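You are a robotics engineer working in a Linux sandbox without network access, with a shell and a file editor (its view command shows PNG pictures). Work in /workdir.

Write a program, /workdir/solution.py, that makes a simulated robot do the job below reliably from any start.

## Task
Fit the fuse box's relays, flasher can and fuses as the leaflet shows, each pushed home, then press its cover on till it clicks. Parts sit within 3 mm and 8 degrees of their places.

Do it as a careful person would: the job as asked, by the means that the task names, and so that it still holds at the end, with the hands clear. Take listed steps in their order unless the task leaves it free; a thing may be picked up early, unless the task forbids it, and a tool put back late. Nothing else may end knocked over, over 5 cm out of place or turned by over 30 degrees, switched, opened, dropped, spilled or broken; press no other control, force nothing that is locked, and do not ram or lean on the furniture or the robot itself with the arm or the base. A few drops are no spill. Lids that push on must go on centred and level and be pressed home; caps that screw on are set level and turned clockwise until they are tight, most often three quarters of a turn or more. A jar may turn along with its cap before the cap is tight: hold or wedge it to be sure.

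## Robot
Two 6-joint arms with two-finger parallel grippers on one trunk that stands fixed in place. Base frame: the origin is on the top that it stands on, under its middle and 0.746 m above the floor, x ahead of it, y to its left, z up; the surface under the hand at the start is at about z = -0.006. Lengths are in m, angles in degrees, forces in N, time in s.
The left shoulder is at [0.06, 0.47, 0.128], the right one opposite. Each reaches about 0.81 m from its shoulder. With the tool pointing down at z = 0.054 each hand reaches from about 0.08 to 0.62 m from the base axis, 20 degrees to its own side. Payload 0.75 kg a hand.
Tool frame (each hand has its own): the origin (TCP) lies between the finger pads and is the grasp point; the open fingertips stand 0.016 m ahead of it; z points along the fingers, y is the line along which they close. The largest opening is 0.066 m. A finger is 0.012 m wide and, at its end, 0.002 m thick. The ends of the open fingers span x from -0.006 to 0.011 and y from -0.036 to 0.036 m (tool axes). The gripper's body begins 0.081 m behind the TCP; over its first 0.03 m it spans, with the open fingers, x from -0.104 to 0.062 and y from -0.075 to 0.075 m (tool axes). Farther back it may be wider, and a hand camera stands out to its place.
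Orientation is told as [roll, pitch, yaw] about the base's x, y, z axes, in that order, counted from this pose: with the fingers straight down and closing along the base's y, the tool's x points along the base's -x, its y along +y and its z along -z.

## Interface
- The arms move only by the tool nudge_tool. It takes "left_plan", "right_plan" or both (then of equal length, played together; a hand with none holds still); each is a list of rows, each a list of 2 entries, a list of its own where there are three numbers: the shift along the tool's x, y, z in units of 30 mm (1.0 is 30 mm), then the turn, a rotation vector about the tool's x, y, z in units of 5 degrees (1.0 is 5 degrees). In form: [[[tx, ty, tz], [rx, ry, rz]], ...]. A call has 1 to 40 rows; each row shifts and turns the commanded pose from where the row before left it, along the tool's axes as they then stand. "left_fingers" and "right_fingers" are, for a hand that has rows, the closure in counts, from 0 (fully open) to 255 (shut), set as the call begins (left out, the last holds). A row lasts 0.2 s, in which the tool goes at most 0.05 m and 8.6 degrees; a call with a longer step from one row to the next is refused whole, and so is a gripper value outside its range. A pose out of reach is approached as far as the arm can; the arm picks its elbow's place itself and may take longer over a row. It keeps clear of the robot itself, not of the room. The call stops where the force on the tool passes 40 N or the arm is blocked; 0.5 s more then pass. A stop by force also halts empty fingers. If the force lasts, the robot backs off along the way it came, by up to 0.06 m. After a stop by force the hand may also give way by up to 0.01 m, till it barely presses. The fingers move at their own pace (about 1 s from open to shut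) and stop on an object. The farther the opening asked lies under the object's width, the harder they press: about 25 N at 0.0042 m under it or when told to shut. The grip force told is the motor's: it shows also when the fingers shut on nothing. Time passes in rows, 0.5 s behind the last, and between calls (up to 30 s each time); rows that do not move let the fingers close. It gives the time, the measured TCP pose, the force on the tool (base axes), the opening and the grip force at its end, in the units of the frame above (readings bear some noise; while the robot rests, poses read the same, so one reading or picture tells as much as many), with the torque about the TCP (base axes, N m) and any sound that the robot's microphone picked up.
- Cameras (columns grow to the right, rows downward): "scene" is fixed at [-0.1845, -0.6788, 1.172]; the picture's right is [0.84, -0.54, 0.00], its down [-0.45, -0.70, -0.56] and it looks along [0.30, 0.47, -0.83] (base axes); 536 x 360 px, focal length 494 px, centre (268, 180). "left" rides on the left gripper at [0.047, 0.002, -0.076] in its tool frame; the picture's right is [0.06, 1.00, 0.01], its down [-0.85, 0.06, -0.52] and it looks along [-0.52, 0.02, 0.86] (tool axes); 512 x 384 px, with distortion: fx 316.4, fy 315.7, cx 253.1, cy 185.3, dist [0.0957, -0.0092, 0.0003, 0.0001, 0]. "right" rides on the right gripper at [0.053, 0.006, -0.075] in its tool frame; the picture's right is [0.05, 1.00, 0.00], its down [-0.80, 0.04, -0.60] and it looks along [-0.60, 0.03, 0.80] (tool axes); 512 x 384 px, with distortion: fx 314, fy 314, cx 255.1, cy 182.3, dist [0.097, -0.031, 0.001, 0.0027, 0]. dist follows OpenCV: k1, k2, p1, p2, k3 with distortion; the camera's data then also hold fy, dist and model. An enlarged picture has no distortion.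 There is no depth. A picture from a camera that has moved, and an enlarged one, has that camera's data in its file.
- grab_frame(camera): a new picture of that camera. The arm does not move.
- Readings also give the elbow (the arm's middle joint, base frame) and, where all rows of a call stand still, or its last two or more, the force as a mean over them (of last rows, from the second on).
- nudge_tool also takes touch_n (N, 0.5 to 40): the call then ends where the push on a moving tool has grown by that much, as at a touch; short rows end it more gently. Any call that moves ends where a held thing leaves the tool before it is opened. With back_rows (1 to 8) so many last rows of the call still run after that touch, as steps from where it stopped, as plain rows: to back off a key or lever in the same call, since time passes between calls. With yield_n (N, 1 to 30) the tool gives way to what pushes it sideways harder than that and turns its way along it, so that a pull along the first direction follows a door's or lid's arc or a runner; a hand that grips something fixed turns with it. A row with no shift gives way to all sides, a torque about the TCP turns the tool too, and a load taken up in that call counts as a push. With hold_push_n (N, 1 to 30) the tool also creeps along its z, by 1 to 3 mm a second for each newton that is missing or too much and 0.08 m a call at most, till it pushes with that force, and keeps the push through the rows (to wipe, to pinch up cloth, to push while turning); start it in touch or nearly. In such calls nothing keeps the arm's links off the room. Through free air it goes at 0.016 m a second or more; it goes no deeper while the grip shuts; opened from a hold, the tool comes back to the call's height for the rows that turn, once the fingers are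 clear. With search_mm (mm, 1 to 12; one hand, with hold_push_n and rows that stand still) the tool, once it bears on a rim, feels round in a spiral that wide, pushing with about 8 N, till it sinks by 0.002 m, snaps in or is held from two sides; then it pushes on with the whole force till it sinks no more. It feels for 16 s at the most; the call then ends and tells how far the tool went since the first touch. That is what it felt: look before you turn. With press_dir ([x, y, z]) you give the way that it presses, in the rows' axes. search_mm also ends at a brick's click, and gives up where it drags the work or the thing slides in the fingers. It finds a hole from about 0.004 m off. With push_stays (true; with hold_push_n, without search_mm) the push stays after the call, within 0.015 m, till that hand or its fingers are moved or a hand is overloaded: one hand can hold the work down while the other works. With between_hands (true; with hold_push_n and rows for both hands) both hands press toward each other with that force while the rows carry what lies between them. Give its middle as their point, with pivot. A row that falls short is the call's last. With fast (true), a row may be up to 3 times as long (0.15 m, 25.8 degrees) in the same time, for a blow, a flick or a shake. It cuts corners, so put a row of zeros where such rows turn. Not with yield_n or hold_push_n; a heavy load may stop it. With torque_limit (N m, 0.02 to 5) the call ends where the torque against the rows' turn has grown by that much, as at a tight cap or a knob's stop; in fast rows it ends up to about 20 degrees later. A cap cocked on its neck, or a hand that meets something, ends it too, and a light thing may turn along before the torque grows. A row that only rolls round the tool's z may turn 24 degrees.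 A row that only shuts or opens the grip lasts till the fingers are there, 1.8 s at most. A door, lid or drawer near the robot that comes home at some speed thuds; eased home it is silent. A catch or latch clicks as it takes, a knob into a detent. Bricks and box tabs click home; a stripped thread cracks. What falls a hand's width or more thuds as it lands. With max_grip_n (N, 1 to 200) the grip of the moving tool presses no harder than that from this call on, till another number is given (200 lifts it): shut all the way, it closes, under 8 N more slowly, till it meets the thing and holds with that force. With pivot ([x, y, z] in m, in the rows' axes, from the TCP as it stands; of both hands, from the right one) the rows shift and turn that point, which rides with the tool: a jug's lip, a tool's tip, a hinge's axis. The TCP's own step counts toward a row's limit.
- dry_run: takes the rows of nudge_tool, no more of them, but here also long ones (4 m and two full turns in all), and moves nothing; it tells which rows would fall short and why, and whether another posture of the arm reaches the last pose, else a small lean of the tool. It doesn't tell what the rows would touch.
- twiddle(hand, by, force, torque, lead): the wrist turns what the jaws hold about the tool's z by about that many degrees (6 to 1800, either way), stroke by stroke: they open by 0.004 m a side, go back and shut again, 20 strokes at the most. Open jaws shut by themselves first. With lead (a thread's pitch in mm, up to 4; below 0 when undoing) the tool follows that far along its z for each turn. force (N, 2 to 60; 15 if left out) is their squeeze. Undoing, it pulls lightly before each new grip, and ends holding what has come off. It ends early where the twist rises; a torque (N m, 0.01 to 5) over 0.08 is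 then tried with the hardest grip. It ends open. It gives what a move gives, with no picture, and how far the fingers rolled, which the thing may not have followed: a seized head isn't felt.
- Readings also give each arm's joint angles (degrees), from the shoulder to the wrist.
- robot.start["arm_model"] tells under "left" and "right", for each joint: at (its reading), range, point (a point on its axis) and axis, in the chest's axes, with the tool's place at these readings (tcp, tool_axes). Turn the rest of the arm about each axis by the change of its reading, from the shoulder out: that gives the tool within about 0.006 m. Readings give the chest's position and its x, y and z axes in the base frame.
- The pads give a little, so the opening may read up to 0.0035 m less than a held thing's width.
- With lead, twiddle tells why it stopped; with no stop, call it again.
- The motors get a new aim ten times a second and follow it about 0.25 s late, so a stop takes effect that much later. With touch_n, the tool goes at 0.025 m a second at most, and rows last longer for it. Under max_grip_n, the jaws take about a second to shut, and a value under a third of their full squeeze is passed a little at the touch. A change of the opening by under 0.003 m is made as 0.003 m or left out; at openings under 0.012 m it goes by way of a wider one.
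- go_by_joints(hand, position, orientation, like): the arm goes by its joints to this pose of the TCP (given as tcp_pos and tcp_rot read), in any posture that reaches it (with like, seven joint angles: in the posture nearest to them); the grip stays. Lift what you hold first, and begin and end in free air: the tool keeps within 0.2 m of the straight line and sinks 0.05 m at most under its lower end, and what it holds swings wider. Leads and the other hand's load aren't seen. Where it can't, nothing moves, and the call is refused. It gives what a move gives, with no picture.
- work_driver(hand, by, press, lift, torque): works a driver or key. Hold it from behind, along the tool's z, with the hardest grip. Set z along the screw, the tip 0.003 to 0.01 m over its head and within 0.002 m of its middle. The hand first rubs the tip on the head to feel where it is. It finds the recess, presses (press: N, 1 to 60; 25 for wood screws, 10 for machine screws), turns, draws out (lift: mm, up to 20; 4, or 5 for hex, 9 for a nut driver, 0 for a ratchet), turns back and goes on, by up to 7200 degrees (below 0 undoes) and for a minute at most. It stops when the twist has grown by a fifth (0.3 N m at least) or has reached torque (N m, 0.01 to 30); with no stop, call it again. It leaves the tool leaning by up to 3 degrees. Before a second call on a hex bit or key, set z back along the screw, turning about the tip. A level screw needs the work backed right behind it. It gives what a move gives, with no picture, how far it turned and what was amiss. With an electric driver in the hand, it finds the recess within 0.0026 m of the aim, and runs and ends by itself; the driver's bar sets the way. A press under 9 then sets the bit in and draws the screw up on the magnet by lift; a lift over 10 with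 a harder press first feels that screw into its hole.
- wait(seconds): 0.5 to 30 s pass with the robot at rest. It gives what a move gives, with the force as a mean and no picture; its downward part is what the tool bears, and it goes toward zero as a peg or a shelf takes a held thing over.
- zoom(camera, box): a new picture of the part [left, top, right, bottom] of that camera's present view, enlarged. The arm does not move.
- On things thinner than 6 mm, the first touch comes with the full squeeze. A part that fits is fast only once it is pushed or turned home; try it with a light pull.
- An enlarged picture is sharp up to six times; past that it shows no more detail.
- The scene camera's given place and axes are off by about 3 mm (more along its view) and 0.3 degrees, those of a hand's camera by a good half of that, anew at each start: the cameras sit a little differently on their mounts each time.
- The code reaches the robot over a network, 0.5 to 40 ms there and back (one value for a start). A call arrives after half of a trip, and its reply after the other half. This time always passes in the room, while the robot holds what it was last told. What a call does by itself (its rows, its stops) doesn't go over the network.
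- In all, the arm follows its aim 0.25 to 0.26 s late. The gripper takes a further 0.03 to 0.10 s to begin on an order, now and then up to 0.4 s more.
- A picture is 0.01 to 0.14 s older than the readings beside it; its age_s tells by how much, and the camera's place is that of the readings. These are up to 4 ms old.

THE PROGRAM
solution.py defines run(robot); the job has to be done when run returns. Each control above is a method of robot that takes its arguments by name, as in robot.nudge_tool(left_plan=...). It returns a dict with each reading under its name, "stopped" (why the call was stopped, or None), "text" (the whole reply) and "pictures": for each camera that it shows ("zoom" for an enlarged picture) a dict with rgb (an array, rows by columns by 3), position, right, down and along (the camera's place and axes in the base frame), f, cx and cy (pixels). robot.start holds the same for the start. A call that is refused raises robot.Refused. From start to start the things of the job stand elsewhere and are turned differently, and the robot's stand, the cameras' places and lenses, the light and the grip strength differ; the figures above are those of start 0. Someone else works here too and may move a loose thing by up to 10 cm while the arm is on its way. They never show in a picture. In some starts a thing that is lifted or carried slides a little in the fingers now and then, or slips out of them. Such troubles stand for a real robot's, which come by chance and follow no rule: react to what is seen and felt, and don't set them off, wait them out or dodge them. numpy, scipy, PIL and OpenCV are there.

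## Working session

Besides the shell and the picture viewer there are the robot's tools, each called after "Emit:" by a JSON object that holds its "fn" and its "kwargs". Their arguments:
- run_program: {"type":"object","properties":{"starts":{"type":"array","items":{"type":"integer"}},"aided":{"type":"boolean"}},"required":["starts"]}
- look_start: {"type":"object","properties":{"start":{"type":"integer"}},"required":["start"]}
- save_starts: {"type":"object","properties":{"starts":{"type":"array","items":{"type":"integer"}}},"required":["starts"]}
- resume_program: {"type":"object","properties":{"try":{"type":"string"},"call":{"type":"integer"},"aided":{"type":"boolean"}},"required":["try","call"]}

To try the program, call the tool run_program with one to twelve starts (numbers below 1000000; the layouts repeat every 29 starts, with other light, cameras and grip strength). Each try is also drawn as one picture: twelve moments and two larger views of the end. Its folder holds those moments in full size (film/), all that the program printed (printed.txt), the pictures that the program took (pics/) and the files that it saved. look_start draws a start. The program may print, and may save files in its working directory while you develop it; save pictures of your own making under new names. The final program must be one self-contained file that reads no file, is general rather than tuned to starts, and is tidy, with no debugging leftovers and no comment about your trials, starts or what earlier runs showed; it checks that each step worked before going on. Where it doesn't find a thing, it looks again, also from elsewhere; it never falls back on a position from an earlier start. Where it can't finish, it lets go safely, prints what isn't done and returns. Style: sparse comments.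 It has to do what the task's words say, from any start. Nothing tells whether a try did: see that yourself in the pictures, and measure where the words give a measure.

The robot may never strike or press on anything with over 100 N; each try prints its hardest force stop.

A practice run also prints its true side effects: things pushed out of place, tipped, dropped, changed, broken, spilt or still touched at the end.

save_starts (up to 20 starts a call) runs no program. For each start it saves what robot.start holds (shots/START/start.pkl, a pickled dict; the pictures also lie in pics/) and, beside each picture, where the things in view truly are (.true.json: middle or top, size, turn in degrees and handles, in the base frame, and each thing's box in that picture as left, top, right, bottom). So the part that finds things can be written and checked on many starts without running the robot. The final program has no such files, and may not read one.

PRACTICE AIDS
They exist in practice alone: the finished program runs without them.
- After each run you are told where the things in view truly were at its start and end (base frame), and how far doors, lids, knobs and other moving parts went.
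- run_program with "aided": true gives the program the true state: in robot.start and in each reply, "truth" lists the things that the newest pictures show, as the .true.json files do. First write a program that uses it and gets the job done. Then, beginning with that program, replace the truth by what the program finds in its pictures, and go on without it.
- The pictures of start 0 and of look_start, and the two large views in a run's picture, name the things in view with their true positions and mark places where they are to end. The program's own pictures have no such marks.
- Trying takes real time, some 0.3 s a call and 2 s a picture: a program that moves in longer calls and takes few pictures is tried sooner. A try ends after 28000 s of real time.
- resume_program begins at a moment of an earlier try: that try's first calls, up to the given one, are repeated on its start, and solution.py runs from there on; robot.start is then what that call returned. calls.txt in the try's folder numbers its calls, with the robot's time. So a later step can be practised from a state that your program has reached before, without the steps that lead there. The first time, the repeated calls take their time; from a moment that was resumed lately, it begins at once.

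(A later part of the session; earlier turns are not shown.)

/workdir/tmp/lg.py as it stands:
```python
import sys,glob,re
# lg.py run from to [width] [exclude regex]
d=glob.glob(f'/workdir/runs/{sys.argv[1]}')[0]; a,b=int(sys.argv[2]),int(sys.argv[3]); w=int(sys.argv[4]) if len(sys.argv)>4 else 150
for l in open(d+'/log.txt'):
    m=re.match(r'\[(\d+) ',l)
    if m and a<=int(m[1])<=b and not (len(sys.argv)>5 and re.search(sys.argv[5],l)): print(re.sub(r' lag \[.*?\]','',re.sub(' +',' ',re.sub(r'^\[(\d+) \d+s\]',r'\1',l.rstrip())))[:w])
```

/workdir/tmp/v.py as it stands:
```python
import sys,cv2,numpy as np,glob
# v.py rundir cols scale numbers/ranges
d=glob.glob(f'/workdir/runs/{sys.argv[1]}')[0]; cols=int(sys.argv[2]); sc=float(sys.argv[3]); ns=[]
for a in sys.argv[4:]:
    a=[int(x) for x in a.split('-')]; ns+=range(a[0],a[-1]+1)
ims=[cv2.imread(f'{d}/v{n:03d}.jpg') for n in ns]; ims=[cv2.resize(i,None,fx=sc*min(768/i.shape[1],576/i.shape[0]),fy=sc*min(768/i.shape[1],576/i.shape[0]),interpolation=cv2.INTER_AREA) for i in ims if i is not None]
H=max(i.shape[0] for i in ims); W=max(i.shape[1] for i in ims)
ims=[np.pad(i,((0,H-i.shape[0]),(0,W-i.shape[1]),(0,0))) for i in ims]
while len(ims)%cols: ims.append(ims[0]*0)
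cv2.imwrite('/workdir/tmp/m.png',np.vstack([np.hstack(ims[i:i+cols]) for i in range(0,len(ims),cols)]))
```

```bash
cd /workdir && cat src/j_hands.py
```

```text
# ---------------------------------------------------------------- choosing grips

class Planner:
    """A part goes into its seat held by the head; one that lies otherwise has to be passed from hand to hand."""

    def __init__(self, room, arms, box, stock):
        self.room, self.arms, self.box, self.stock = room, arms, box, stock
        self.variety = 0.0

    def whim(self):
        return self.room.dice.uniform(0, self.variety)

    def distance(self, points, part):
        """Distance of points from the box and the other loose parts."""
        blocks = self.box.blocks() + [block for other in self.stock.parts if other is not part for block in other.blocks()]
        return np.min([distance_from(*block, points) for block in blocks], axis=0)

    def crowding(self, part, end, grip):
        """How close the open hand comes to other things in this grip: 0 is clear, 1.5 is touching."""
        fingers = np.concatenate([finger_corners(part.width(end) + 0.009, sign, 2) for sign in (-1, 1)], 1) * MM
        balls = np.r_[np.pad(np.linspace(*fingers, 6).reshape(-1, 3), ((0, 0), (0, 1))), HAND_BALLS[1:]]
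        return 1.5 * max(1 - (self.distance(apply(part.reach(grip), balls[:, :3]), part) - balls[:, 3]).min() / 0.004, 0)

    def seating(self, arm, part, seat, held):
        """The easier way round to set a part that is held so into a seat: its effort and its yaw."""
        def effort(yaw):
            T = self.box.seat(seat) @ turn(Z * yaw) @ inv(held)
            in_box = inv(self.box.T) @ T
            poses = [T, shift(Z * 0.045) @ T, self.room.above(arm, T, part.bulk(held))]
            return self.room.strain(arm, poses) + 0.15 * (in_box[1, 0] * in_box[1, 3] > 0.01)
        return min((effort(yaw), yaw) for yaw in (0, 180))

    def routes(self, part, seat):
        """The effort left from each (arm, end held), and the end to be taken next."""
        ends = ("head", "foot", "side")
        left = {(arm, end): (np.inf, None) for arm in self.arms for end in ends}
        for arm in self.arms:
            left[arm, "head"] = self.seating(arm, part, seat, inv(part.grasps("head")[0]))[0], None
        for _, (arm, end), then in itertools.product(range(3), list(left), ends):
            effort = left[arm.other, then][0] + (1.2 if "side" in (end, then) else 1.6)
            if then != end and effort < left[arm, end][0]:
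                left[arm, end] = effort, then
        return left

    def next_end(self, routes, arm, end, approach):
        """Effort and end for the other hand, given the direction (in the part) from which this one holds."""
        if end != "side":
            return routes[arm, end]
        return min((routes[arm.other, then][0] + 1.2, then) for then, sign in (("head", 1), ("foot", -1))
                   if sign * approach[2] > -0.25)

    def pick(self, part, seat):
        """The arm, the end and the grip for a part; one that is hard to get at is taken by its length, to be moved."""
        upper, routes, best = part.upper_end(), self.routes(part, seat), (np.inf,)
        ends, tilts = ((upper, "length"), (0, 12, 25, 38, 50)) if upper == "side" else ((upper,), (0, 12, 25))
        bases = [(end, base) for end in ends for base in part.grasps(end)]
        leans = [(sign * tilt, lean) for lean in (0, 5, -5) for tilt in tilts for sign in (1, -1)[:1 + bool(tilt)]]
        for (end, base), (tilt, lean), arm in itertools.product(bases, leans, self.arms):
            grip = base @ turn(Y * tilt, TIP) @ turn(X * lean, TIP)
            T = part.reach(grip)
            if end == "length":
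                effort, then = 7 * (part.tries % 3 != 2), None
            elif end == "head" and routes[arm, end][1] is None or part.kind == "cover":
                effort, then = self.seating(arm, part, seat, inv(grip))[0], None
            else:
                effort, then = self.next_end(routes, arm, end, grip[:3, 2])
            effort += abs(tilt) / 35 + abs(lean) / 5 + 0.2 * (grip[2, 0] * (1 if then == "head" else -1) < -0.5) + self.whim()
            if effort < best[0] and T[2, 2] < -0.5:
                effort += self.room.strain(arm, [T, shift(Z * 0.025) @ T, self.room.above(arm, T, part.bulk(inv(grip)))])
                effort += self.crowding(part, end, grip) if effort < best[0] else 0
                best = min(best, (effort, arm, end, grip), key=lambda option: option[0])
        if best[0] == np.inf:
            raise Trouble(f"no hand can take the {part.kind} where it lies")
        log("plan", best[1].side, best[2], best[0], self.crowding(part, *best[2:]), best[3][:3, 2], best[3][:3, 0], part.middle * 1000, {(a.side[0], e): (round(float(v[0]), 1), v[1]) for (a, e), v in routes.items() if e == "head"})  #dbg
        return best[1:]

    def meeting(self, giver, end):
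        """Where to hold the part out, and the other hand's grip on it."""
        part, taker, best = giver.load, giver.other, (np.inf,)
        toward = -Y * np.sign(SHOULDER[giver.side][1])
        spots = np.array(list(itertools.product((0.26, 0.32, 0.2), (0, 0.06, -0.06), [self.room.table])))
        prices = norm(spots - spots[0]) * 3 + 0.3 * (self.distance(spots + Z * 0.025, part) < 0.01)
        for grip in part.grasps(end):
            a, b = part.held[2, :3], grip[:3, 2]
            line = unit(a - b)
            down = unit(np.cross(line, np.cross(a + b + 0.01 * grip[:3, 0], line)))
            base = np.c_[-Z, toward, np.cross(-Z, toward)] @ np.c_[down, line, np.cross(down, line)].T
            rolls = range(0, 360, 30) if norm(a + b) < 0.5 else (0, 25, -25)
            for z, (spot, price), roll in itertools.product((0.115, 0.15, 0.19, 0.24), zip(spots, prices), rolls):
                H = pose(rot(Y * roll) @ base, spot + Z * z)
                effort = 8 * z + price + norm(a + b) * abs(wrap(roll)) / 100 + self.whim() / 2
                for arm, T in ((giver, H @ inv(part.held)), (taker, H @ grip)):
                    if effort < best[0]:
                        effort += self.room.strain(arm, [T, T @ shift(-Z * 0.06)]) + 0.25 * (1 - T[2, 0])
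                        effort += abs(arm.joints(T)[5] - arm.q[5]) / 1000
                best = min(best, (effort, H, grip), key=lambda option: option[0])
        if best[0] == np.inf:
            raise Trouble("the hands can't meet")
        _, H, grip = best; log("meet", end, best[0], H[:3, 3], giver.joints(H @ inv(part.held)), taker.joints(H @ grip), self.room.clearance(taker, taker.joints(H @ grip), giver.joints(H @ inv(part.held))))  #dbg
        return best[1:]

    def resting_place(self, arm):
        """A pose for the held part on a bare spot of the table, or else where it came from."""
        part = arm.load
        axes = DOWN @ part.held[:3, :3]
        up = max((sign * axes @ axis for axis in (Z, part.across) for sign in (1, -1)), key=lambda v: v[2])
        spots = np.insert(CELLS[self.stock.bare], 2, self.room.table, axis=1)
        prices = norm(spots - [0.25, 0.4 * SHOULDER[arm.side][1], 0]) - 10 * self.distance(spots, part).clip(0, 0.05)
        spots = [*spots[np.argsort(prices)[:6]], np.r_[part.middle[:2], part.foot]]
        options = [(k, part.resting(rot(Z * yaw) @ swing(up, Z) @ axes, spot)) for k, spot in enumerate(spots) for yaw in range(0, 360, 45)]

        def effort(option):
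            T = option[1] @ inv(part.held)
            return option[0] + self.room.strain(arm, [T, self.room.above(arm, T)]) + abs(arm.joints(T)[5] - arm.q[5]) / 300
        best = (0, part.T) if part.kind == "cover" else min(options, key=effort)
        if effort(best) == np.inf:
            raise Trouble(f"there is no place to lay the {part.kind} down")
        return best[1]


# ---------------------------------------------------------------- handling

class Hands:
    """Picks parts up, passes them on and lays them down."""

    def __init__(self, room, arms, stock, planner):
        self.room, self.arms, self.stock, self.planner = room, arms, stock, planner

    @property
    def holder(self):
        return next((arm for arm in self.arms if arm.load), None)

    def move_in(self, arm, T, tolerance):
        """Glides to a pose, and once more if it came to rest too far off; gives the miss along the tool's axes."""
        for _ in range(3):
            arm.glide(T, 0.05)
            rep(arm, T, "  in")  #dbg
            miss = deviation(inv(T) @ arm.tool, np.eye(4), TIP)[:3]
            if np.all(np.abs(miss) < np.array(tolerance) * MM) or arm.force[2] > TOUCH:
                break
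        return miss

    def hover(self, arm, T, gap=None):
        """Brings a hand over a pose, with the other one out of its way."""
        self.room.park(arm.other)
        T = self.room.above(arm, T)
        if T is None:
            raise Trouble(f"the place is out of the {arm.side} hand's reach")
        self.room.travel(arm, arm.joints(T), gap)

    def rise(self, arm, gap=None):
        T = self.room.above(arm, arm.tool, least=0.01)
        if T is None:
            arm.steer([arm.q - [0, 12, 0, 0, 0, 0]], gap)
        else:
            arm.glide(T, 0.13, gap)

    def grip(self, arm, part, T, end):
        """Shuts the fingers on a part that is at T; they centre it and turn it square."""
        arm.fingers(0)
        log("  grip", end, arm.gap, part.width(end))  #dbg
        if not -0.0045 - 0.012 * (end == "length") < arm.gap - part.width(end) < 0.003:
            raise Trouble(f"the {arm.side} hand missed the {part.kind}")
        held = inv(arm.tool) @ T
        closing = held[:3, :3] @ part.closing(end)
        held = turn(rotvec(swing(closing * np.sign(closing[1]), Y)), TIP) @ held
        part.held, part.end = shift(-Y * apply(held, part.shape.centre)[1]) @ held, end
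        arm.load, arm.other.load = part, None
        self.stock.remove(part)

    def feel(self, arm):
        part = arm.load
        if arm.gap < part.width(part.end) * 0.4:
            arm.load = None
            self.stock.remove(part, apply(arm.tool, TIP))
            raise Trouble(f"the {part.kind} slipped out of the {arm.side} hand")

    def check_hold(self, arm, view=None):
        """Measures how the part sits in the fingers: closely, or in a given picture for whether it has slid."""
        self.feel(arm)
        part, doubt = arm.load, 0.3 if view else 1
        view = (view or arm.look(part.corners(arm.tool @ part.held), 0.008)).within(arm.tool)
        prior = belief(np.array([2, 0.6, 1.5]) * MM * doubt, np.array([2, 4, 1.5]) * doubt)
        fit = max((refine(view, part.shape, turn(Y * angle * doubt, TIP) @ part.held, prior, 0.002, part.held) for angle in (0, -3, 3)),
                  key=lambda fit: fit.score - 0.005 * apart(fit.T, part.held)[1])
        slid = track(view, part.shape, part.held, belief([0.006, 0.0007, 0.006], [3, 15, 2]), 0.008,
                     [Y * angle for angle in range(-24, 25, 3 if part.kind == "cover" else 6)])
        show(view, [(part.shape, fit.T), (part.shape, slid.T)][:1 + (slid.score > fit.score + 0.05)], f"own {fit.score:.2f} {slid.score:.2f} {dv(fit.T, part.held).round(1)} {dv(slid.T, part.held).round(1)}")  #dbg
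        fit = slid if slid.score > fit.score + 0.05 else fit
        if fit.score < 0.3:
            raise Trouble(f"the {part.kind} can't be made out in the {arm.side} hand")
        part.held = fit.T

    def locate(self, arm, part, reach, prior, turns):
        view = arm.look(part.corners(part.T), 0.006 + reach)
        fit = track(view, part.shape, part.T, prior, reach, [Z * angle for angle in turns])
        fit = part.find_blades(view, fit)
        show(view, [(part.shape, fit.T)], f"pre {fit.score:.2f} {fit.share([BLADES]):.2f} {dv(fit.T, part.T, part.shape.centre).round(1)} {(apply(fit.T, part.shape.hull)[:, 2].min() - self.room.table) * 1000:.1f}")  #dbg
        if not part.convincing(fit, 0.1):
            self.stock.remove(part, part.middle)
            raise Trouble(f"the {part.kind} isn't where it lay")
        part.T = fit.T
        return view

    def pick(self, part, seat):
        TAG[0] = "pick"  #dbg
        for _ in range(2):
            arm, end, grip = self.planner.pick(part, seat)
            width, thin = part.width(end), part.kind == "fuse" and end in ("side", "length")
            expected = self.planner.crowding(part, end, grip)
            self.hover(arm, part.reach(grip), width + 0.024)
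            part.settle(self.locate(arm, part, 0.02, belief(0.008, [2, 2, 6]), range(-8, 9, 4)), self.room.table)
            if self.planner.crowding(part, end, grip) < max(expected + 0.8, 1.5):
                break
        part.tries += 1
        arm.glide(shift(Z * 0.025) @ part.reach(grip), gap=width + 0.012)
        self.locate(arm, part, 0.005, belief([0.005, 0.005, 0.002], [1.5, 1.5, 4]), (0,))
        for spare in (0.009, 0.003):
            arm.glide(shift(Z * (0.011 if thin else 0.02)) @ part.reach(grip), 0.05, width + spare)
            if self.move_in(arm, part.reach(grip), (2, 3, 1.8 if thin else 2.5))[2] > -0.0045:
                break
        else:
            raise Trouble(f"the fingers don't get round the {part.kind}")
        self.grip(arm, part, part.T, end)
        arm.glide(shift(Z * 0.025) @ arm.tool)
        self.rise(arm)
        self.feel(arm)

    def hand_over(self, giver, end):
        TAG[0] = "hand"  #dbg
        part, taker = giver.load, giver.other
        H, grip = self.planner.meeting(giver, end)
        self.room.travel(giver, giver.joints(H @ inv(part.held)))
        self.room.travel(taker, taker.joints(H @ grip @ shift(-Z * 0.06)), part.width(end) + 0.018)
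        self.check_hold(giver)
        H = giver.tool @ part.held
        taker.glide(H @ grip @ shift(-Z * 0.03))
        view = taker.look(part.corners(H))
        fit = track(view, part.shape, H, belief(0.001, 1), 0.006)
        show(view, [(part.shape, fit.T)], f"taker {fit.score:.2f} {dv(fit.T, H, part.shape.centre).round(1)}")  #dbg
        H = fit.T if fit.score > 0.45 else H
        self.feel(giver)
        self.move_in(taker, H @ grip, (2, 2, 1.5))
        opening = giver.gap + 0.014
        self.grip(taker, part, H, end)
        giver.fingers(opening)
        giver.glide(giver.tool @ shift(-Z * 0.06))
        self.feel(taker)
        view = giver.look(part.corners(taker.tool @ part.held), 0.008).within(taker.tool)
        prior = belief(0.002, [2, 4, 15 if part.kind == "can" else 2])
        fit = part.find_blades(view, track(view, part.shape, part.held, prior, 0.005, (-6 * Y, 0 * Y, 6 * Y)))
        show(view, [(part.shape, fit.T)], f"giver {fit.score:.2f} {fit.share([BLADES]):.2f} {dv(fit.T, part.held, part.shape.centre).round(1)}")  #dbg
        if fit.score > 0.45:
            part.held = turn(rotvec(fit.T @ inv(part.held)), TIP) @ part.held

    def bring(self, seat):
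        """Fetches the part for a seat, and passes it on until a hand holds it ready; gives that arm."""
        for _ in range(3):
            if not self.holder:
                self.pick(self.stock.part_for(seat), seat)
            part = self.holder.load
            if part.end != "length":
                break
            self.lay_down(self.holder)
        else:
            raise Trouble(f"the {part.kind} can't be got at")
        for _ in range(4):
            effort, end = self.planner.next_end(self.planner.routes(part, seat), self.holder, part.end, part.held[2, :3])
            if end is None or effort == np.inf or part.kind == "cover":
                break
            self.hand_over(self.holder, end)
        return self.holder

    def let_go(self, arm):
        arm.relax(arm.gap + 0.008)
        arm.load = None
        arm.glide(shift(Z * 0.02) @ arm.tool, 0.05)
        self.rise(arm, WIDE)

    def lay_down(self, arm):
        TAG[0] = "lay"  #dbg
        part = arm.load
        place = self.planner.resting_place(arm)
        T = place @ inv(part.held)
        self.hover(arm, T)
        arm.glide(shift(Z * 0.015) @ T)
        self.move_in(arm, T, (5, 5, 2))
        part.T, part.tries = place, 0
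        self.stock.add(part)
        self.let_go(arm)

    def back_off(self):
        """After a mishap: notes what is still held, and takes both hands into free air."""
        TAG[0] = "recover"  #dbg
        if self.holder:
            with contextlib.suppress(Trouble):
                self.holder.relax(0)
                self.feel(self.holder)
        for arm in sorted(self.arms, key=lambda arm: bool(arm.load)):
            if not arm.load:
                arm.relax(arm.gap + 0.008)
            if not arm.load and apart(arm.tool, arm.other.tool)[0] < 0.05:
                arm.glide(arm.tool @ shift(-Z * 0.055))
            elif self.room.headroom(arm, arm.q) < 0.02:
                if within_range(arm.joints(shift(Z * 0.04) @ arm.tool)):
                    arm.glide(shift(Z * 0.04) @ arm.tool, 0.05)
                self.rise(arm)
```

```bash
cd /workdir && cat src/i_find.py src/dev.py; python tmp/lg.py 020_start10 600 700 170 '^$' | head -130
```

```text
# ---------------------------------------------------------------- finding the loose parts

CELLS = np.array(list(itertools.product(np.arange(0.03, 0.62, 0.025), np.arange(-0.6, 0.61, 0.025))))


def outlooks(room, arm, cells):
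    """Random clear postures that look down, and which places on the table the camera sees from each."""
    toward = -np.sign(SHOULDER[arm.side][1])
    low, high = np.array([(-50, -40, 30, -45, 40, -170), (100, 45, 140, 45, 120, 170)])
    pool = room.dice.uniform(low, high, (6000, 6)) * [toward, 1, 1, 1, 1, 1]
    _, wrist, axes = chain(arm.side, pool + arm.offsets)
    eyes = wrist + axes @ (arm.mount[:3, 3] + Z * HAND)
    fit = (np.abs(eyes[:, 2] - room.table - 0.32) < 0.05) & ((axes @ arm.mount[:3, :3] @ unit([0, -0.25, 1]))[:, 2] < -0.85)
    pool = pool[fit][room.clearance(arm, pool[fit]) > 2 * MARGIN][:300]
    view = View(arm.lens, arm.mount)
    for sign in (-1, 1):
        view.hide(finger_corners(WIDE, sign).reshape(-1, 3) * MM, 0.008)
    posts = np.r_[MAST[:12], [np.r_[SHOULDER[side][:2], z, 0.07] for side in SHOULDER for z in (0.03, 0.1)]]
    seen = []
    for q in pool:
        view.camera = forward(arm.side, q + arm.offsets) @ arm.mount
        sight = unit(cells - view.camera[:3, 3])
        miss = norm(np.cross(sight[:, None], posts[:, :3] - view.camera[:3, 3])) - posts[:, 3]
        seen.append(view.shows(view.project(cells), 32) & (sight[:, 2] < -0.72) & (miss.min(1) > 0.01))
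    return [(arm, q, mask) for q, mask in zip(pool, seen)]


def survey(room, arms, cells, weights):
    """Yields an arm at one posture after another until its camera has faced all of these places."""
    cells = np.c_[cells, np.full(len(cells), room.table)]
    pool, unseen = [item for arm in arms for item in outlooks(room, arm, cells)], np.ones(len(cells), bool)
    while pool:
        arm, q, seen = max(pool, key=lambda item: weights[item[2] & unseen].sum() / (500 + norm(item[1] - item[0].q)))
        if not (seen & unseen).any():
            return
        unseen &= ~seen
        room.park(arm.other)
        room.travel(arm, q, WIDE)
        yield arm


def disc(radius):
    grid = np.arange(-radius, radius + 1)
    return (np.hypot(grid[:, None], grid) <= radius).astype(np.uint8)


def peaks(strength, least, radius):
    """Pixels of the local maxima, the highest first."""
    v, u = np.nonzero((strength > least) & (strength == cv2.dilate(strength, disc(radius))))
    return np.c_[u, v][np.argsort(-strength[v, u])]


def from_above(view, level, pixels):
    return view.facing(shift(np.r_[view.camera[:2, 3], level]), (0.4, 0.4), pixels)


def blobs(plan):
    """How much something of about a part's size stands out from all that is around it, in a view from above."""
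    seen, rgb = plan.hidden == 0, plan.rgb.copy()
    rgb[~seen] = np.median(rgb[seen], axis=0)
    tone = np.log(cv2.medianBlur(rgb, 5).astype(np.float32) + 25)
    tone -= 0.35 * tone.mean(2, keepdims=True)
    contrast = []
    for angle in range(0, 360, 20):
        ring = [np.roll(tone, (rot(Z * angle)[:2, 0] * r).round().astype(int), (0, 1)) for r in (8, 11, 14, 17)]
        contrast.append(np.max([norm(tone - outside) for outside in ring], axis=0))
    strength = cv2.morphologyEx(np.sort(contrast, axis=0)[:3].mean(0), cv2.MORPH_OPEN, disc(2))
    return cv2.GaussianBlur(strength, (0, 0), 2.5) * cv2.erode(1 - plan.hidden, disc(6))


def find_cover(view, table, scale):
    """Looks for the cover's dark handle, and for the edges of its glass around that."""
    cover = Part("cover", scale)
    level = table + cover.shape.centre[2]
    plan = from_above(view, level, 400)
    tone, yaws, bars = plan.tone.mean(2), range(0, 180, 8), []
    for yaw in yaws:
        def at(x, y):
            return np.roll(tone, ((rot(Z * yaw) @ [x, y, 0])[1::-1] * [0.4, -0.4]).round().astype(int), (0, 1))
        around = [at(x, y) for x in range(-40, 41, 20) for y in (-19, 19)] + [at(-46, 0), at(46, 0)]
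        bars.append(np.sort(around, axis=0)[:3].mean(0) - np.max([at(x, 0) for x in range(-24, 25, 8)], axis=0))
    for u, v in peaks(np.max(bars, axis=0) * cv2.erode(1 - plan.hidden, disc(8)), 0.2, 12)[:4]:
        T = pose(rot(Z * yaws[np.argmax([bar[v, u] for bar in bars])]), plan.on_level([u, v], level))
        fit = track(view, cover.shape, T @ shift(-cover.shape.centre), belief([0.01, 0.01, 0.002], [0.5, 0.5, 8]), 0.012,
                    [Z * angle for angle in range(-12, 13, 3)])
        if fit.share([BODY]) > 0.65 and fit.share([GLASS]) > 0.52 and (fit.tags == GLASS).sum() > 35:
            show(view, [(cover.shape, fit.T)], f"cover {fit.share([BODY]):.2f} {fit.share([GLASS]):.2f}")  #dbg
            cover.T, cover.score = fit.T, fit.score
            return cover


def colour_of(view, part):
    """The colour of a part's body where it has no glare, against the brightness of its surroundings."""
    mask, body = np.zeros_like(view.hidden), part.shape.corners[part.kind == "can"]
    body = apply(part.T, body.mean(0) + 0.85 * (body - body.mean(0)))
    cv2.fillConvexPoly(mask, cv2.convexHull(view.project(body).astype(np.int32)), 1)
    pixels = cv2.blur(view.rgb, (3, 3))[mask > view.hidden].astype(float)
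    return pixels[np.argsort(pixels.min(1))[:len(pixels) // 2 + 1]].mean(0) / np.percentile(view.rgb.max(2), 75)


def identify(view, place, kind, scale, table, effort):
    """A part of this kind in the pose that best fits the picture at a place; None if it isn't one."""
    part, fits, spot = Part(kind, scale), [], view.project(place)
    standing = [rot(Z * yaw) for yaw in range(0, 180, 8)]
    cases = [(part.attitudes(effort), 0), (standing, (FOAM - BLADE) * part.unit)]
    cases += [(part.attitudes(1), height) for height in (0.022, 0.045) if effort]
    for attitudes, height in cases:
        poses = [part.resting(R, Z * (table + height)) for R in attitudes]
        poses = [shift(view.on_level(spot, apply(T, part.shape.centre)[2]) * [1, 1, 0]) @ T for T in poses]
        for _, T, start in slide(view, part.shape, poses, 0.02, 0.0012, 6 if effort > 1 else 2):
            middle = apply(T, part.shape.centre)
            T = shift(view.on_level(view.project(middle), apply(start, part.shape.centre)[2]) - middle) @ T
            prior = belief(0.02, 10) if effort else belief([0.01, 0.01, 0.002], [3, 3, 10])
            fits.append(refine(view, part.shape, T, prior, 0.002, rounds=4))
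    fit = max(fits, key=lambda fit: fit.support.sum() / (len(view.outline(part.shape, fit.T)[0]) + 20))
    if fit.score < 0.5 or len(fit.support) < 0.8 * len(view.outline(part.shape, fit.T)[0]):
        return None
    fit = part.find_blades(view, fit)
    part.T, part.score = fit.T, fit.score
    part.colour = colour_of(view, part)
    warm = abs(wrap(hue(part.colour)[0] - 30)) < 50
    vivid = np.ptp(part.colour) > 0.06 + (0.42 if warm else 0.15) * part.colour.max()
    log("   id", kind, fit.score, fit.share([BLADES]), (fit.tags == BLADES).sum(), fit.share([LABEL]), (fit.tags == LABEL).sum(), part.colour, vivid, part.convincing(fit), f"{fit.T[2, 2]:.2f} {(part.foot - table) * 1000:.0f}", truth_at(part.middle))  #dbg
    part.settle(view, table)
    return part if part.convincing(fit) and vivid == (kind == "fuse") else None


def same(part, other):
    """Whether two sightings are of one part."""
    distance = norm((other.middle - part.middle)[:2])
    alike = part.T[:3, 2] @ other.T[:3, 2] > 0.96 and part.kind == other.kind and (
        part.kind != "fuse" or mismatch((other.kind, other.colour), part) < 0.4)
    return distance < (0.025 if alike else 0.008) and (part.kind == "cover") == (other.kind == "cover")


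def mismatch(wanted, part):
    kind, colour = wanted
    if kind != part.kind:
        return np.inf
    if kind == "fuse":
        return (wrap(hue(part.colour)[0] - hue(colour)[0]) / (22 if wrap(hue(colour)[0] - 25) ** 2 < 45 ** 2 else 45)) ** 2
    return (np.log(part.colour.mean() / (0.7 * colour.mean())) / 1.2) ** 2 if kind == "relay" else 0


class Stock:
    """The loose parts that have been seen, and which seat each is for."""

    def __init__(self, room, arms, box):
        self.room, self.arms, self.box = room, arms, box
        self.plan, self.parts, self.rejected = [], [], []
        self.lost_near, self.hopeless = None, False
        self.bare = np.zeros(len(CELLS), bool)

    def wanted(self):
        return [seat for seat in range(len(self.plan)) if seat not in self.box.fitted]

    def assign(self, first=None):
        """The part for each empty seat that has one; the seat named is served first, with the part tried least."""
        seats = self.wanted()
        misfit = np.array([[mismatch(self.plan[seat], part) for part in self.parts] for seat in seats])
        extra = np.array([[(seat == first) * 0.03 * (min(part.tries, 3) - 4) - part.score for part in self.parts] for seat in seats])
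        pairs = zip(*linear_sum_assignment(np.where(misfit < 1, misfit + extra, 100)))
        return {seats[row]: self.parts[column] for row, column in pairs if misfit[row, column] < 1}

    def missing(self):
        return {self.plan[seat][0] for seat in set(self.wanted()) - set(self.assign())}

    def add(self, part):
        self.parts = [other for other in self.parts if not same(part, other)] + [part]

    def remove(self, part, lost_near=None):
        self.parts, self.lost_near = [other for other in self.parts if other is not part], lost_near

    def known(self, view, arm, place, blocks):
        """Whether the line of sight to a place meets something that needn't be looked at more closely."""
        eye = view.camera[:3, 3]
        line = place + unit(eye - place) * np.arange(0, 0.1, 0.004)[:, None]
        balls = np.r_[MAST, np.c_[arm.other.balls(arm.other.q), BALL_RADII], np.c_[arm.balls(arm.q), BALL_RADII][-7:]]
        return (min(distance_from(*block, line).min() for block in blocks) < 0.003
                or (norm(np.cross(unit(place - eye), balls[:, :3] - eye)) < balls[:, 3]).any()
                or any(norm(place - other) < 0.015 for other in self.rejected)
                or norm(CELLS - place[:2]).min() > 0.05 or unit(place - eye)[2] > -0.66)

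    def note_bare(self, plan, level):
        usual = np.median(plan.tone[plan.hidden == 0], axis=0)
        plain = (norm(plan.tone - usual) < 0.25) & (plan.hidden == 0) & (np.ptp(usual) > 0.2)
        uv = plan.project(np.c_[CELLS, np.full(len(CELLS), level)])
        self.bare |= plan.shows(uv) & (sample(cv2.erode(plain.astype(np.uint8), disc(22)), uv) > 0)

    def scan(self, arm, effort, centre, radius):
        view, level = arm.look(), self.room.table + 0.008
        plan = from_above(view, level, 500)
        self.note_bare(plan, level)
        cover = "cover" in self.missing() and find_cover(view, self.room.table, self.box.scale)
        if cover:
            self.add(cover)
        on_box = effort and self.box.follow(view, 0.025)
        spots = peaks(blobs(plan), 0.13 if effort else 0.2, 8)
        margins = cv2.distanceTransform(1 - plan.hidden, cv2.DIST_L2, 3)[spots[:, 1], spots[:, 0]] / 500
        for place, margin in zip(plan.on_level(spots, level), margins):
            kinds = self.missing() - {"cover"}
            blocks = [self.room.leaflet] + self.box.blocks()[2 if on_box else 0:] + [part.blocks()[0] for part in self.parts]
            if not kinds or margin < 0.019 or norm(place[:2] - centre) > radius + 0.03 or self.known(view, arm, place, blocks):
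                continue
            close = arm.look(place, 0.042)
            found = [identify(close, place, kind, self.box.scale, self.room.table, effort) for kind in sorted(kinds)]
            part = max(filter(None, found), key=lambda part: part.score, default=None)
            show(close, [(part.shape, part.T)] if part else [], f"{part.kind} {part.score:.2f} {part.middle * 1000} hue {hue(part.colour)[0]:.0f} {part.colour.mean():.2f} {truth_at(part.middle)}" if part else f"none {place * 1000} {truth_at(place)}")  #dbg
            if part and not any(norm((part.T - self.box.seat(seat))[:2, 3]) < 0.01 and part.T[2, 2] > 0.9 for seat in self.box.fitted):
                self.add(part)
            elif margin > 0.035:
                self.rejected.append(place)

    def search(self, centre, stages):
        """Looks round a place, farther and harder in stages, until every empty seat has its part."""
        TAG[0] = "search"  #dbg
        for radius, effort in stages:
            if self.missing():
                log("search", centre, radius, effort, self.missing())  #dbg
                self.rejected, away = [], norm(CELLS - centre)
                for arm in survey(self.room, self.arms, CELLS[away < radius], 1 / (0.3 * min(radius, 1) + away[away < radius]) ** 3):
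                    self.scan(arm, effort, centre, radius)
                    if not self.missing():
                        break

    def part_for(self, seat):
        near, self.lost_near = self.lost_near, None
        if near is not None:
            self.search(near[:2], ((0.15, 1), (0.22, 1), (0.15, 2), (1, 1)))
        elif seat not in self.assign(seat):
            self.search(self.box.T[:2, 3], ((1, 0), (1, 1), (0.5, 2)))
        self.hopeless = seat not in self.assign(seat)
        if self.hopeless:
            raise Trouble(f"no {self.plan[seat][0]} was found")
        return self.assign(seat)[seat]


import pickle, time, os
np.set_printoptions(suppress=True, linewidth=250, precision=2)
MOVES, VIEWS, TAG, SHOWN, CALLS = [], [], [""], [0], [0, 0.0]
BEGAN = time.time()
def log(*a):
    with open("log.txt", "a") as f: print(f"[{CALLS[0]} {CALLS[1]:.0f}s]", *[round(x, 4) if isinstance(x, float) else x for x in a], file=f)
def keep_view(arm, view, picture):
    view.number = CALLS[0]
    VIEWS.append(dict(n=CALLS[0], tag=TAG[0], side=arm.side, k=len(VIEWS) + 1, f=picture["f"], cx=picture["cx"], cy=picture["cy"], camera=view.camera, hidden=cv2.imencode(".png", view.hidden)[1], tool=arm.tool, other=arm.other.tool, gap=arm.gap, ogap=arm.other.gap, truth=LAST.get("truth")))
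def show(view, items, text="", marks=()):
    k = 1.5
    im = cv2.resize(view.rgb[..., ::-1].copy(), None, fx=k, fy=k, interpolation=cv2.INTER_CUBIC)
    im = (255 * (im / 255.) ** 0.7).astype(np.uint8)
    for (shape, T), col in zip(items, [(0, 255, 0), (0, 0, 255), (255, 255, 0), (255, 0, 255)] * 9):
        uv = view.outline(shape, T)[2]
        for u in (uv[view.shows(uv)] + 0.5) * k - 0.5:
            cv2.circle(im, tuple(np.round(u * 16).astype(int).tolist()), 14, col, -1, cv2.LINE_AA, 4)
    for m in marks: cv2.circle(im, tuple((view.project(m) * k).astype(int).tolist()), 14, (255, 0, 255), 1)
    text = f"{getattr(view, 'number', '')} {text}"
    cv2.putText(im, text, (3, 20), 0, 0.7, (0, 0, 0), 4); cv2.putText(im, text, (3, 20), 0, 0.7, (0, 255, 255), 2)
    SHOWN[0] += 1; cv2.imwrite(f"v{SHOWN[0]:03d}.jpg", im, [1, 80]); log(f"v{SHOWN[0]:03d}", text)
LAST = {}
def truth_at(p):
    T = [(norm(np.array(t["centre"][:2]) - p[:2]), t["name"]) for t in LAST.get("truth") or [] if "centre" in t]
    return f"<{min(T)[1]} {min(T)[0] * 1000:.0f}>" if T and min(T)[0] < 0.028 else "<>"
class Counted:
    def __init__(self, robot): self.robot = robot; self.start = robot.start; self.Refused = robot.Refused
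    def __getattr__(self, name):
        def call(**kw):
            CALLS[0] += 1; r = getattr(self.robot, name)(**kw); CALLS[1] = r.get("clock", CALLS[1]); LAST.clear(); LAST.update(r)
            if r.get("heard"): log("SOUND", r["heard"])
            r.pop("pictures", None) if name != "zoom" else None
            return r
        return call
def dump():
    pickle.dump(dict(moves=MOVES, views=VIEWS), open("data.pkl", "wb")); log("cpu", time.process_time(), "wall", time.time() - BEGAN, time.strftime("%H:%M:%S"))
def devrun(job):
    def run(robot):
        try: job(Counted(robot))
        except BaseException:
            import traceback; log(traceback.format_exc()); raise
        finally: dump()
    return run


def load_state(robot,path):
    S=pickle.load(open(path,'rb')); arms=[]
    for side,(o,m,b,aim,lens) in zip(('left','right'),S['arms']):
        a=Arm.__new__(Arm); a.robot,a.side,a.offsets,a.mount,a.bracket,a.aim,a.lens,a.load=robot,side,o,m,b,aim,lens,None; a.bias=np.zeros(6); arms.append(a)
    arms[0].other,arms[1].other=arms[1],arms[0]; r=robot.wait(seconds=0.5)
    for a in arms: a.read(r)
    room,box=Room(),Box(); box.T,box.scale=S['box']; box.seen=box.T; room.table=S['table']; box.fitted=S.get('fitted',{})
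    return arms,room,box,S
def save_state(arms,room,box,name='state.pkl',**more):
    pickle.dump(dict(box=(box.T,box.scale),fitted=box.fitted,table=room.table,arms=[(a.offsets,a.mount,a.bracket,a.aim,a.lens) for a in arms],calls=CALLS[0],**more),open(name,'wb')); log('saved',name)
def dv(A,B,p=(0,0,0)): return deviation(A,B,p)*np.repeat([1000,57.3],3)
def rep(arm,T,t): log(t,arm.side,'err',dv(arm.tool,T,TIP),'F',arm.force,'lag',arm.aim-arm.q,'gap',arm.gap)


def flat(o, job):
    if isinstance(o, Part): return ('PART', {k: v for k, v in o.__dict__.items() if k != 'shape'})
    if isinstance(o, list): return [flat(x, job) for x in o]
    return o
def unflat(o):
    if isinstance(o, tuple) and len(o) == 2 and isinstance(o[0], str) and o[0] == 'PART':
        p = Part(o[1]['kind'], o[1]['unit'] / MM); p.__dict__.update(o[1]); return p
    if isinstance(o, list): return [unflat(x) for x in o]
    return o
def members(job): return dict(left=job.arms[0], right=job.arms[1], room=job.room, box=job.box, stock=job.stock)
def checkpoint(job, seat):
    S = {n: {k: flat(v, job) for k, v in o.__dict__.items() if k not in ('robot', 'other', 'room', 'arms', 'box', 'lens')} for n, o in members(job).items()}
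    S['lens'] = [{k: (np.broadcast_to(np.uint8(0), v.shape) if k == 'rgb' else v) for k, v in a.lens.items() if k != 'rgb'} for a in job.arms]
    pickle.dump(S, open(f'cp{CALLS[0]}.pkl', 'wb')); log('=== SEAT', seat, job.stock.plan[seat][0], 'checkpoint', CALLS[0])
def restore(robot, path):
    S = pickle.load(open(path, 'rb')); CALLS[0] = int(path.split('cp')[-1][:-4])
    r = dict(robot.wait(seconds=0.5)); r['pictures'] = {s: dict(l, rgb=np.zeros((384, 512, 3), np.uint8)) for s, l in zip(SHOULDER, S['lens'])}; robot.start = r
    job = Job(robot)
    for n, o in members(job).items(): o.__dict__.update({k: unflat(v) for k, v in S[n].items()})
    for a in job.arms: a.read(r)
    return job


601 v198 601 giver 0.73 0.78 [ 2.3 -0.7 -0.1 2.4 0.5 0.4]
604 v199 604 own 0.76 0.76 [-1.6 -0.1 -0.5 -0.6 -1.5 -0.7] [-1.6 -0.1 -0.5 -0.7 -1.6 -0.7]
605 v200 605 box 0.67 n280 [ 0.4 0.2 0.3 -0.2 0.1 -0. ]
607 low [0. 0.] right err [ 1.26 0.07 0.62 -0.1 -0.29 0.07] F [0.9 0.6 1.4] gap 0.0072
608 v201 608 box 0.58 n211 [ 0. -0.2 0.8 0.1 -0. 0. ]
608 v202 608 own 0.68 0.76 [-0.2 -0.1 0.1 0.1 0.2 -0.1] [ 0.5 0.1 1.4 0.7 12.1 -1.4]
609 low [0. 0.] right err [ 0.31 0.16 0.78 0.15 -0.28 0.21] F [-3.2 -2.6 -0.2] gap 0.0072
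610 v203 610 box 0.62 n230 [-0.2 -0.2 0.3 -0.1 -0.2 0.1]
610 v204 610 own 0.73 0.75 [ 0.1 0.1 0. -0. 0.1 0. ] [ 0.2 0.2 -0.1 -0.5 0.3 -0.4]
610 trim [ 0.08 0.73 -0.07 -0.15] height 5.7234
611 lowered [ 0.29 0.16 -2.57 -0.27 0.32 -0.34] [-0.7 -0.2 2.8]
612 lowered [ 0.07 0.07 -4.02 -0.4 0.5 -0.22] [-1.8 -1.3 3.3]
613 push 13.0 [ 0.28 -0.07 4.98 -0.37 0.41 0.18] [ 1.8 1.2 11.4] 0.0072 False
614 push 18.0 [ 0.28 0.1 1.18 -0.37 0.43 0.58] [ 0.6 2.8 12.4] 0.0072 False
615 push 23.0 [ 0.23 0.32 0.96 -0.35 0.32 0.38] [ 0.4 0.8 25.9] 0.0072 False
616 push 28.0 [ 0.2 0.47 0.95 -0.25 0.35 0.37] [-1.7 -1.2 25.5] 0.0072 False
617 push 33.0 [ 0.35 0.58 0.33 -0.23 0.25 0.37] [-2.8 -2.4 27.1] 0.0072 False
618 push 38.0 [ 0.47 0.64 -0.1 -0.11 0.17 0.35] [-1.9 -1.4 30.6] 0.0072 False
619 push 39 [-0.31 0.26 -3.45 -0.24 0.36 0.57] [-1.9 -2.3 29.5] 0.0061 False
620 push 39 [-0.26 0.27 -3.47 -0.22 0.26 0.57] [-2.9 -2.4 30.8] 0.0061 False
621 push 39 [-0.26 0.27 -3.47 -0.22 0.26 0.57] [-2.9 -2.4 30.6] 0.0061 False
622 push 39 [-0.26 0.37 -3.47 -0.22 0.26 0.57] [-3.1 -2.7 31.6] 0.0061 False
624 v205 624 box 0.54 n171 [-0.2 -0.7 0.8 0.2 -0.1 -0.6]
624 v206 624 own 0.50 0.65 [-0.5 0. -0.1 0.2 1. 0.1] [-1.2 0.1 -1. 2.3 2.4 -0.9]
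624 NOTE no snap [-0.41 0.75 -2.55]
628 v207 628 box 0.64 n256 [ 0.1 1.4 0.2 -0.2 -0.2 -0. ]
630 in right err [-0. -0.92 -0.68 -0.32 -0.06 -0.15] F [1.2 0.2 2.6] gap 0.0
630 trim [ 0.53 1.6 -0.24 0.15] height 4.3214
631 trim [ 1.1 0.92 -0.27 0.1 ] height 4.3951
632 trim [-0.11 -0.38 0.05 0.13] height 3.9264
633 lowered [-0.02 0.29 -0.96 -0.27 0.27 0.14] [-1.1 -2.3 6.8]
634 lowered [-0.02 0.36 -1. -0.71 0.38 0.2 ] [-2.1 -2.2 10.2]
635 push 13.0 [-0.03 0.49 2.89 -0.61 0.4 0.18] [-1.2 -0.8 16.7] 0.0 False
636 push 18.0 [-0.1 0.69 2.78 -0.59 0.3 0.19] [-2.2 -2.5 21.9] 0.0 False
637 push 23.0 [-0.3 0.79 2.68 -0.59 0.29 0.09] [-1.9 -1.3 24.8] 0.0 False
638 push 28.0 [-0.36 1.09 2.57 -0.57 0.19 -0.01] [-2.8 -2.6 29.5] 0.0 False
639 push 33.0 [-0.36 1.19 2.47 -0.57 0.19 0.09] [-4. -3.5 30.3] 0.0 False
640 push 37.2374 [-0.33 1.29 2.46 -0.55 0.09 -0.01] [-3.1 -1.8 32.6] 0.0 False
641 push 39 [-0.43 1.39 2.36 -0.55 0.09 0.09] [-2.6 -2.8 31.3] 0.0 False
642 push 39 [-0.43 1.39 2.26 -0.55 0.09 0.09] [-3. -3.3 30.7] 0.0 False
643 push 39 [-0.42 1.39 2.26 -0.55 0.09 0.19] [-2.1 -2.3 31.7] 0.0 False
644 push 39 [-0.42 1.39 2.26 -0.55 0.09 0.19] [-2.3 -2.2 31. ] 0.0 False
648 v208 648 box 0.62 n245 [ 0.2 0.2 0.2 -0.1 -0. -0. ]
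650 in right err [-0.2 -0.07 0.63 -0.16 0.19 0.21] F [-0.4 0.6 1.4] gap 0.0
650 trim [ 0.89 0.94 -0.24 -0.21] height 5.6298
651 trim [-0.21 0.05 0.03 0.01] height 4.65
652 lowered [ 0.34 0.33 -1.52 -0.49 0.32 -0.03] [-0.5 -2. 5.1]
653 lowered [ 0.34 0.33 -1.52 -0.49 0.32 -0.03] [-1.1 -2.4 6.2]
654 lowered [ 0.32 0.4 -1.6 -0.61 0.39 -0.01] [-1.8 -2.8 9.8]
655 push 13.0 [ 0.34 0.53 2.28 -0.49 0.32 -0.03] [ 0.6 0.7 18.8] 0.0 False
656 push 18.0 [ 0.22 0.66 2.26 -0.39 0.34 -0.05] [-0.2 -1.3 18.6] 0.0 False
657 push 23.0 [ 0.22 0.86 2.26 -0.4 0.34 -0.14] [-1.3 -2.3 22.4] 0.0 False
658 push 28.0 [ 0.12 0.96 2.26 -0.4 0.34 -0.14] [-1.5 -1.3 26.4] 0.0 False
659 push 33.0 [-0.06 1.39 2.13 -0.28 0.25 -0.36] [-1.6 -0.1 33.4] 0.0 False
662 SETBACK the fuse doesn't snap home
666 === SEAT 10 fuse checkpoint 666
666 search [ 0.28 -0.17] 0.15 1 {'fuse'}
668 v209 668 box 0.75 n544 [ 0.7 -0.4 0.5 -0. -0.1 0.2]
669 id fuse 0.5453 0.2609 4 0.0 0 [0.73 0.34 0.24] True False 1.00 24 <orange fuse 9>
669 v210 669 none [ 287.69 -179.33 1.69] <orange fuse 11>
670 v211 670 none [ 267.69 -267.33 1.69] <>
671 id fuse 0.7217 0.0 0 0.0 0 [0.31 0.27 0.26] False True 0.97 -1 <black relay 22>
671 v212 671 none [291.69 -35.33 1.69] <>
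673 v213 673 box 0.77 n435 [-1.2 0.1 0.8 -0. 0.2 -0.1]
673 search [ 0.28 -0.17] 0.22 1 {'fuse'}
675 v214 675 box 0.72 n516 [ 0.6 0.7 -0.1 -0. -0.1 -0.1]
676 id fuse 0.5476 0.3296 4 0.0 0 [0.43 0.38 0.35] False False 0.98 5 <white relay 10>
676 v215 676 none [336.85 -91.5 1.69] <white relay 25>
677 id fuse 0.5709 0.0 0 0.0 0 [0.49 0.44 0.41] False False 1.00 -7 <black relay 16>
677 v216 677 none [ 362.85 -207.5 1.69] <black relay 21>
678 v217 678 none [ 268.85 -263.5 1.69] <>
680 v218 680 box 0.74 n505 [ 0.5 -0.1 -0.4 0. -0. 0.1]
681 id fuse 0.5706 0.3457 22 0.0 0 [0.14 0.21 0.35] True False 1.00 10 <blue fuse 8>
681 v219 681 none [ 280.47 -152.39 1.69] <blue fuse 3>
682 id fuse 0.5174 0.0 0 0.0 0 [0.64 0.58 0.56] False False 1.00 9 <>
682 v220 682 none [ 292.47 -246.39 1.69] <>
684 v221 684 box 0.64 n435 [ 0.2 -0.2 -0.4 -0. -0.1 0.1]
686 v222 686 box 0.72 n498 [-1.1 0.6 0.2 -0.1 0.3 0. ]
686 search [ 0.28 -0.17] 0.15 2 {'fuse'}
688 v223 688 box 0.75 n687 [-0.3 -0. 0.4 -0.1 0.3 0.1]
689 id fuse 0.6436 0.0603 12 0.0 0 [1.31 0.6 0.34] True False 0.22 -3 <blue fuse 17>
689 v224 689 none [ 269.84 -153.88 1.69] <blue fuse 11>
690 id fuse 0.5537 0.5729 48 0.0 0 [0.31 0.26 0.2 ] False False -0.87 17 <>
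690 v225 690 none [ 295.84 -243.88 1.69] <>
691 id fuse 0.537 0.3211 44 0.0 0 [0.39 0.34 0.3 ] False False -0.06 38 <black relay 14>
691 v226 691 none [ 341.84 -219.88 1.69] <black relay 10>
693 v227 693 box 0.68 n555 [ 0.3 -0.6 0.1 0. -0.1 -0.2]
694 id fuse 0.6331 0.6025 10 0.0 0 [1.54 0.69 0.39] True True 0.71 -21 <green fuse 13>
694 v228 694 fuse 0.63 [ 282.96 -147.19 9.97] hue 16 0.87 <blue fuse 3>
694 plan right head 5.1846 3.3224 [-0.09 -0.42 -0.9 ] [ 0. 0.91 -0.42] [ 282.96 -147.19 9.97] {('l', 'head'): (4.0, 'foot'), ('r', 'head'): (0.0, None)}
696 v229 696 pre 0.41 0.34 [-6.8 14.3 -1.2 4. 1.8 -2.9] -0.5
696 SETBACK the fuse isn't where it lay
700 === SEAT 10 fuse checkpoint 700
700 search [ 0.28 -0.15] 0.15 1 {'fuse'}
```

```bash
cd /workdir && cat > tmp/tr.py <<'E'
import pickle,sys,glob,numpy as np
np.set_printoptions(suppress=True,precision=1,linewidth=200)
run=glob.glob('runs/'+sys.argv[1]+'*')[0]; D=pickle.load(open(run+'/data.pkl','rb'))
a,b=int(sys.argv[2]),int(sys.argv[3]); pat=sys.argv[4].split(',')
last={}
for v in D['views']:
    if a<=v['n']<=b and v['truth']:
        s=' | '.join(f"{t['name']} {np.array(t['centre'])*1000}" for t in v['truth'] if any(p in t['name'] for p in pat) and 'centre' in t)
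        if s!=last.get(0): print(v['n'],s)
        last[0]=s
E
python tmp/tr.py 020_start10 600 700 "orange,blue,fuse box"; python - <<'E'
import pickle
D=pickle.load(open('/workdir/runs/020_start10/data.pkl','rb'))
for m in D['moves']:
    if 611<=m['n']<=623: print(m['n'],{k:v for k,v in m['reply'].items() if k in('heard','clock','stopped')})
v=[v for v in D['views'] if v['n']==628][0]
for t in v['truth']:
    if 'orange' in t['name'] or 'blue' in t['name']: print(t)
E
grep -n "SOUND\|SEAT\|SETBACK" runs/020_start10/log.txt | cut -c1-90 | sed -n 18,70p
```

```text
601 fuse box [ 301. -145.    8.] | blue fuse [ 280. -150.   27.] | orange fuse [266.  -1. 116.] | orange fuse [239. 232.  -2.] | fuse box cover [ 414. -102.   23.]
604 fuse box [ 301. -145.    8.] | blue fuse [ 280. -150.   27.] | orange fuse [ 285. -168.   88.] | orange fuse [239. 232.  -2.] | fuse box cover [ 414. -102.   23.]
605 fuse box [ 301. -145.    8.] | blue fuse [ 280. -150.   27.] | orange fuse [ 285. -169.   88.] | orange fuse [239. 232.  -2.] | fuse box cover [ 414. -102.   23.]
608 fuse box [ 301. -145.    8.] | blue fuse [ 280. -150.   27.] | orange fuse [ 287. -169.   44.] | orange fuse [239. 232.  -2.] | fuse box cover [ 414. -102.   23.]
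610 fuse box [ 301. -145.    8.] | blue fuse [ 280. -150.   27.] | orange fuse [ 287. -169.   45.] | orange fuse [239. 232.  -2.] | fuse box cover [ 414. -102.   23.]
624 fuse box [ 301. -146.    8.] | blue fuse [ 280. -151.   27.] | orange fuse [ 286. -169.   30.] | orange fuse [239. 232.  -2.] | fuse box cover [ 414. -102.   23.]
628 fuse box [ 300. -144.    8.] | blue fuse [ 280. -150.   27.] | orange fuse [ 286. -168.   30.] | orange fuse [239. 232.  -2.] | fuse box cover [ 414. -102.   23.]
648 fuse box [ 301. -144.    8.] | blue fuse [ 280. -150.   27.] | orange fuse [ 287. -168.   30.] | orange fuse [239. 232.  -2.] | fuse box cover [ 414. -102.   23.]
668 fuse box [ 301. -144.    8.] | blue fuse [ 280. -149.   27.] | orange fuse [ 287. -168.   30.] | orange fuse [239. 232.  -2.] | fuse box cover [ 414. -102.   23.]
611 {'stopped': None, 'clock': 840.8}
612 {'stopped': None, 'clock': 841.7}
613 {'stopped': None, 'clock': 842.8}
614 {'stopped': None, 'clock': 844.0}
615 {'stopped': None, 'clock': 845.1}
616 {'stopped': None, 'clock': 846.2}
617 {'stopped': None, 'clock': 847.4}
618 {'stopped': None, 'clock': 848.5}
619 {'stopped': None, 'clock': 849.6}
620 {'stopped': None, 'clock': 850.7}
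621 {'stopped': None, 'clock': 851.9}
622 {'stopped': None, 'clock': 853.0}
623 {'stopped': None, 'clock': 854.1}
{'name': 'blue fuse', 'centre': [0.28, -0.15, 0.027], 'size': [0.008, 0.027, 0.031], 'yaw': 105.0, 'tilt': 1, 'foot_top_z': [0.011, 0.043]}
{'name': 'orange fuse', 'centre': [0.286, -0.168, 0.03], 'size': [0.008, 0.027, 0.031], 'yaw': 105.0, 'tilt': 10, 'foot_top_z': [0.012, 0.048]}
{'name': 'orange fuse', 'centre': [0.239, 0.232, -0.002], 'size': [0.008, 0.027, 0.031], 'yaw': 139.0, 'tilt': 87, 'foot_top_z': [-0.007, 0.003]}
374:[540 753s] SOUND snap
376:[544 757s] === SEAT 9 fuse checkpoint 544
399:[577 797s] SOUND snap
401:[581 801s] === SEAT 10 fuse checkpoint 581
466:[662 896s] SETBACK the fuse doesn't snap home
467:[666 900s] === SEAT 10 fuse checkpoint 666
503:[696 943s] SETBACK the fuse isn't where it lay
504:[700 947s] === SEAT 10 fuse checkpoint 700
673:[881 1192s] SOUND snap
682:[886 1197s] SETBACK stopped in row 5 (right hand): the force on the tool passed its li
683:[890 1201s] === SEAT 11 fuse checkpoint 890
706:[923 1246s] SOUND snap
708:[927 1250s] === SEAT 12 fuse checkpoint 927
958:[1230 1642s] SETBACK no fuse was found
959:[1232 1645s] === SEAT 13 fuse checkpoint 1232
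1012:[1301 1727s] SETBACK the fuse doesn't snap home
1013:[1305 1731s] === SEAT 13 fuse checkpoint 1305
1209:[1513 1989s] SETBACK the fuse doesn't snap home
1210:[1517 1993s] === SEAT 13 fuse checkpoint 1517
1413:[1734 2232s] SETBACK the fuse doesn't snap home
1414:[1738 2236s] === SEAT 12 fuse checkpoint 1738
1461:[1777 2287s] SETBACK the fuse isn't where it lay
1462:[1781 2291s] === SEAT 12 fuse checkpoint 1781
1502:[1816 2336s] SETBACK the fuse isn't where it lay
1503:[1820 2340s] === SEAT 12 fuse checkpoint 1820
1649:[1970 2522s] SETBACK no fuse was found
1650:[1972 2529s] === SEAT 13 fuse checkpoint 1972
1656:[1981 2542s] SETBACK the fingers don't get round the fuse
1657:[1985 2546s] === SEAT 13 fuse checkpoint 1985
1663:[1992 2556s] SETBACK the right hand missed the fuse
1664:[1996 2561s] === SEAT 13 fuse checkpoint 1996
1670:[2003 2567s] SETBACK the right hand missed the fuse
1671:[2007 2571s] === SEAT 12 fuse checkpoint 2007
1736:[2118 2696s] SOUND snap
1738:[2122 2701s] === SEAT 13 fuse checkpoint 2122
1744:[2129 2707s] SETBACK the right hand missed the fuse
1745:[2133 2711s] === SEAT 13 fuse checkpoint 2133
1751:[2140 2721s] SETBACK the right hand missed the fuse
1752:[2144 2726s] === SEAT 13 fuse checkpoint 2144
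1758:[2151 2731s] SETBACK the right hand missed the fuse
```

```bash
cd /workdir && sed -i "s/{np.array(t\['centre'\])\*1000}\"/{np.array(t['centre'])*1000} y{t.get('yaw')} t{t.get('tilt')}\"/" tmp/tr.py && python tmp/tr.py 020_start10 600 630 "orange" | cut -c1-80; python tmp/v.py 020_start10 3 0.6 199-204
```

```text
601 orange fuse [266.  -1. 116.] y92.0 t40 | orange fuse [239. 232.  -2.] y139.0
604 orange fuse [ 285. -168.   88.] y106.0 t1 | orange fuse [239. 232.  -2.] y13
605 orange fuse [ 285. -169.   88.] y106.0 t1 | orange fuse [239. 232.  -2.] y13
608 orange fuse [ 287. -169.   44.] y105.0 t2 | orange fuse [239. 232.  -2.] y13
610 orange fuse [ 287. -169.   45.] y104.0 t10 | orange fuse [239. 232.  -2.] y1
624 orange fuse [ 286. -169.   30.] y105.0 t10 | orange fuse [239. 232.  -2.] y1
628 orange fuse [ 286. -168.   30.] y105.0 t10 | orange fuse [239. 232.  -2.] y1
```

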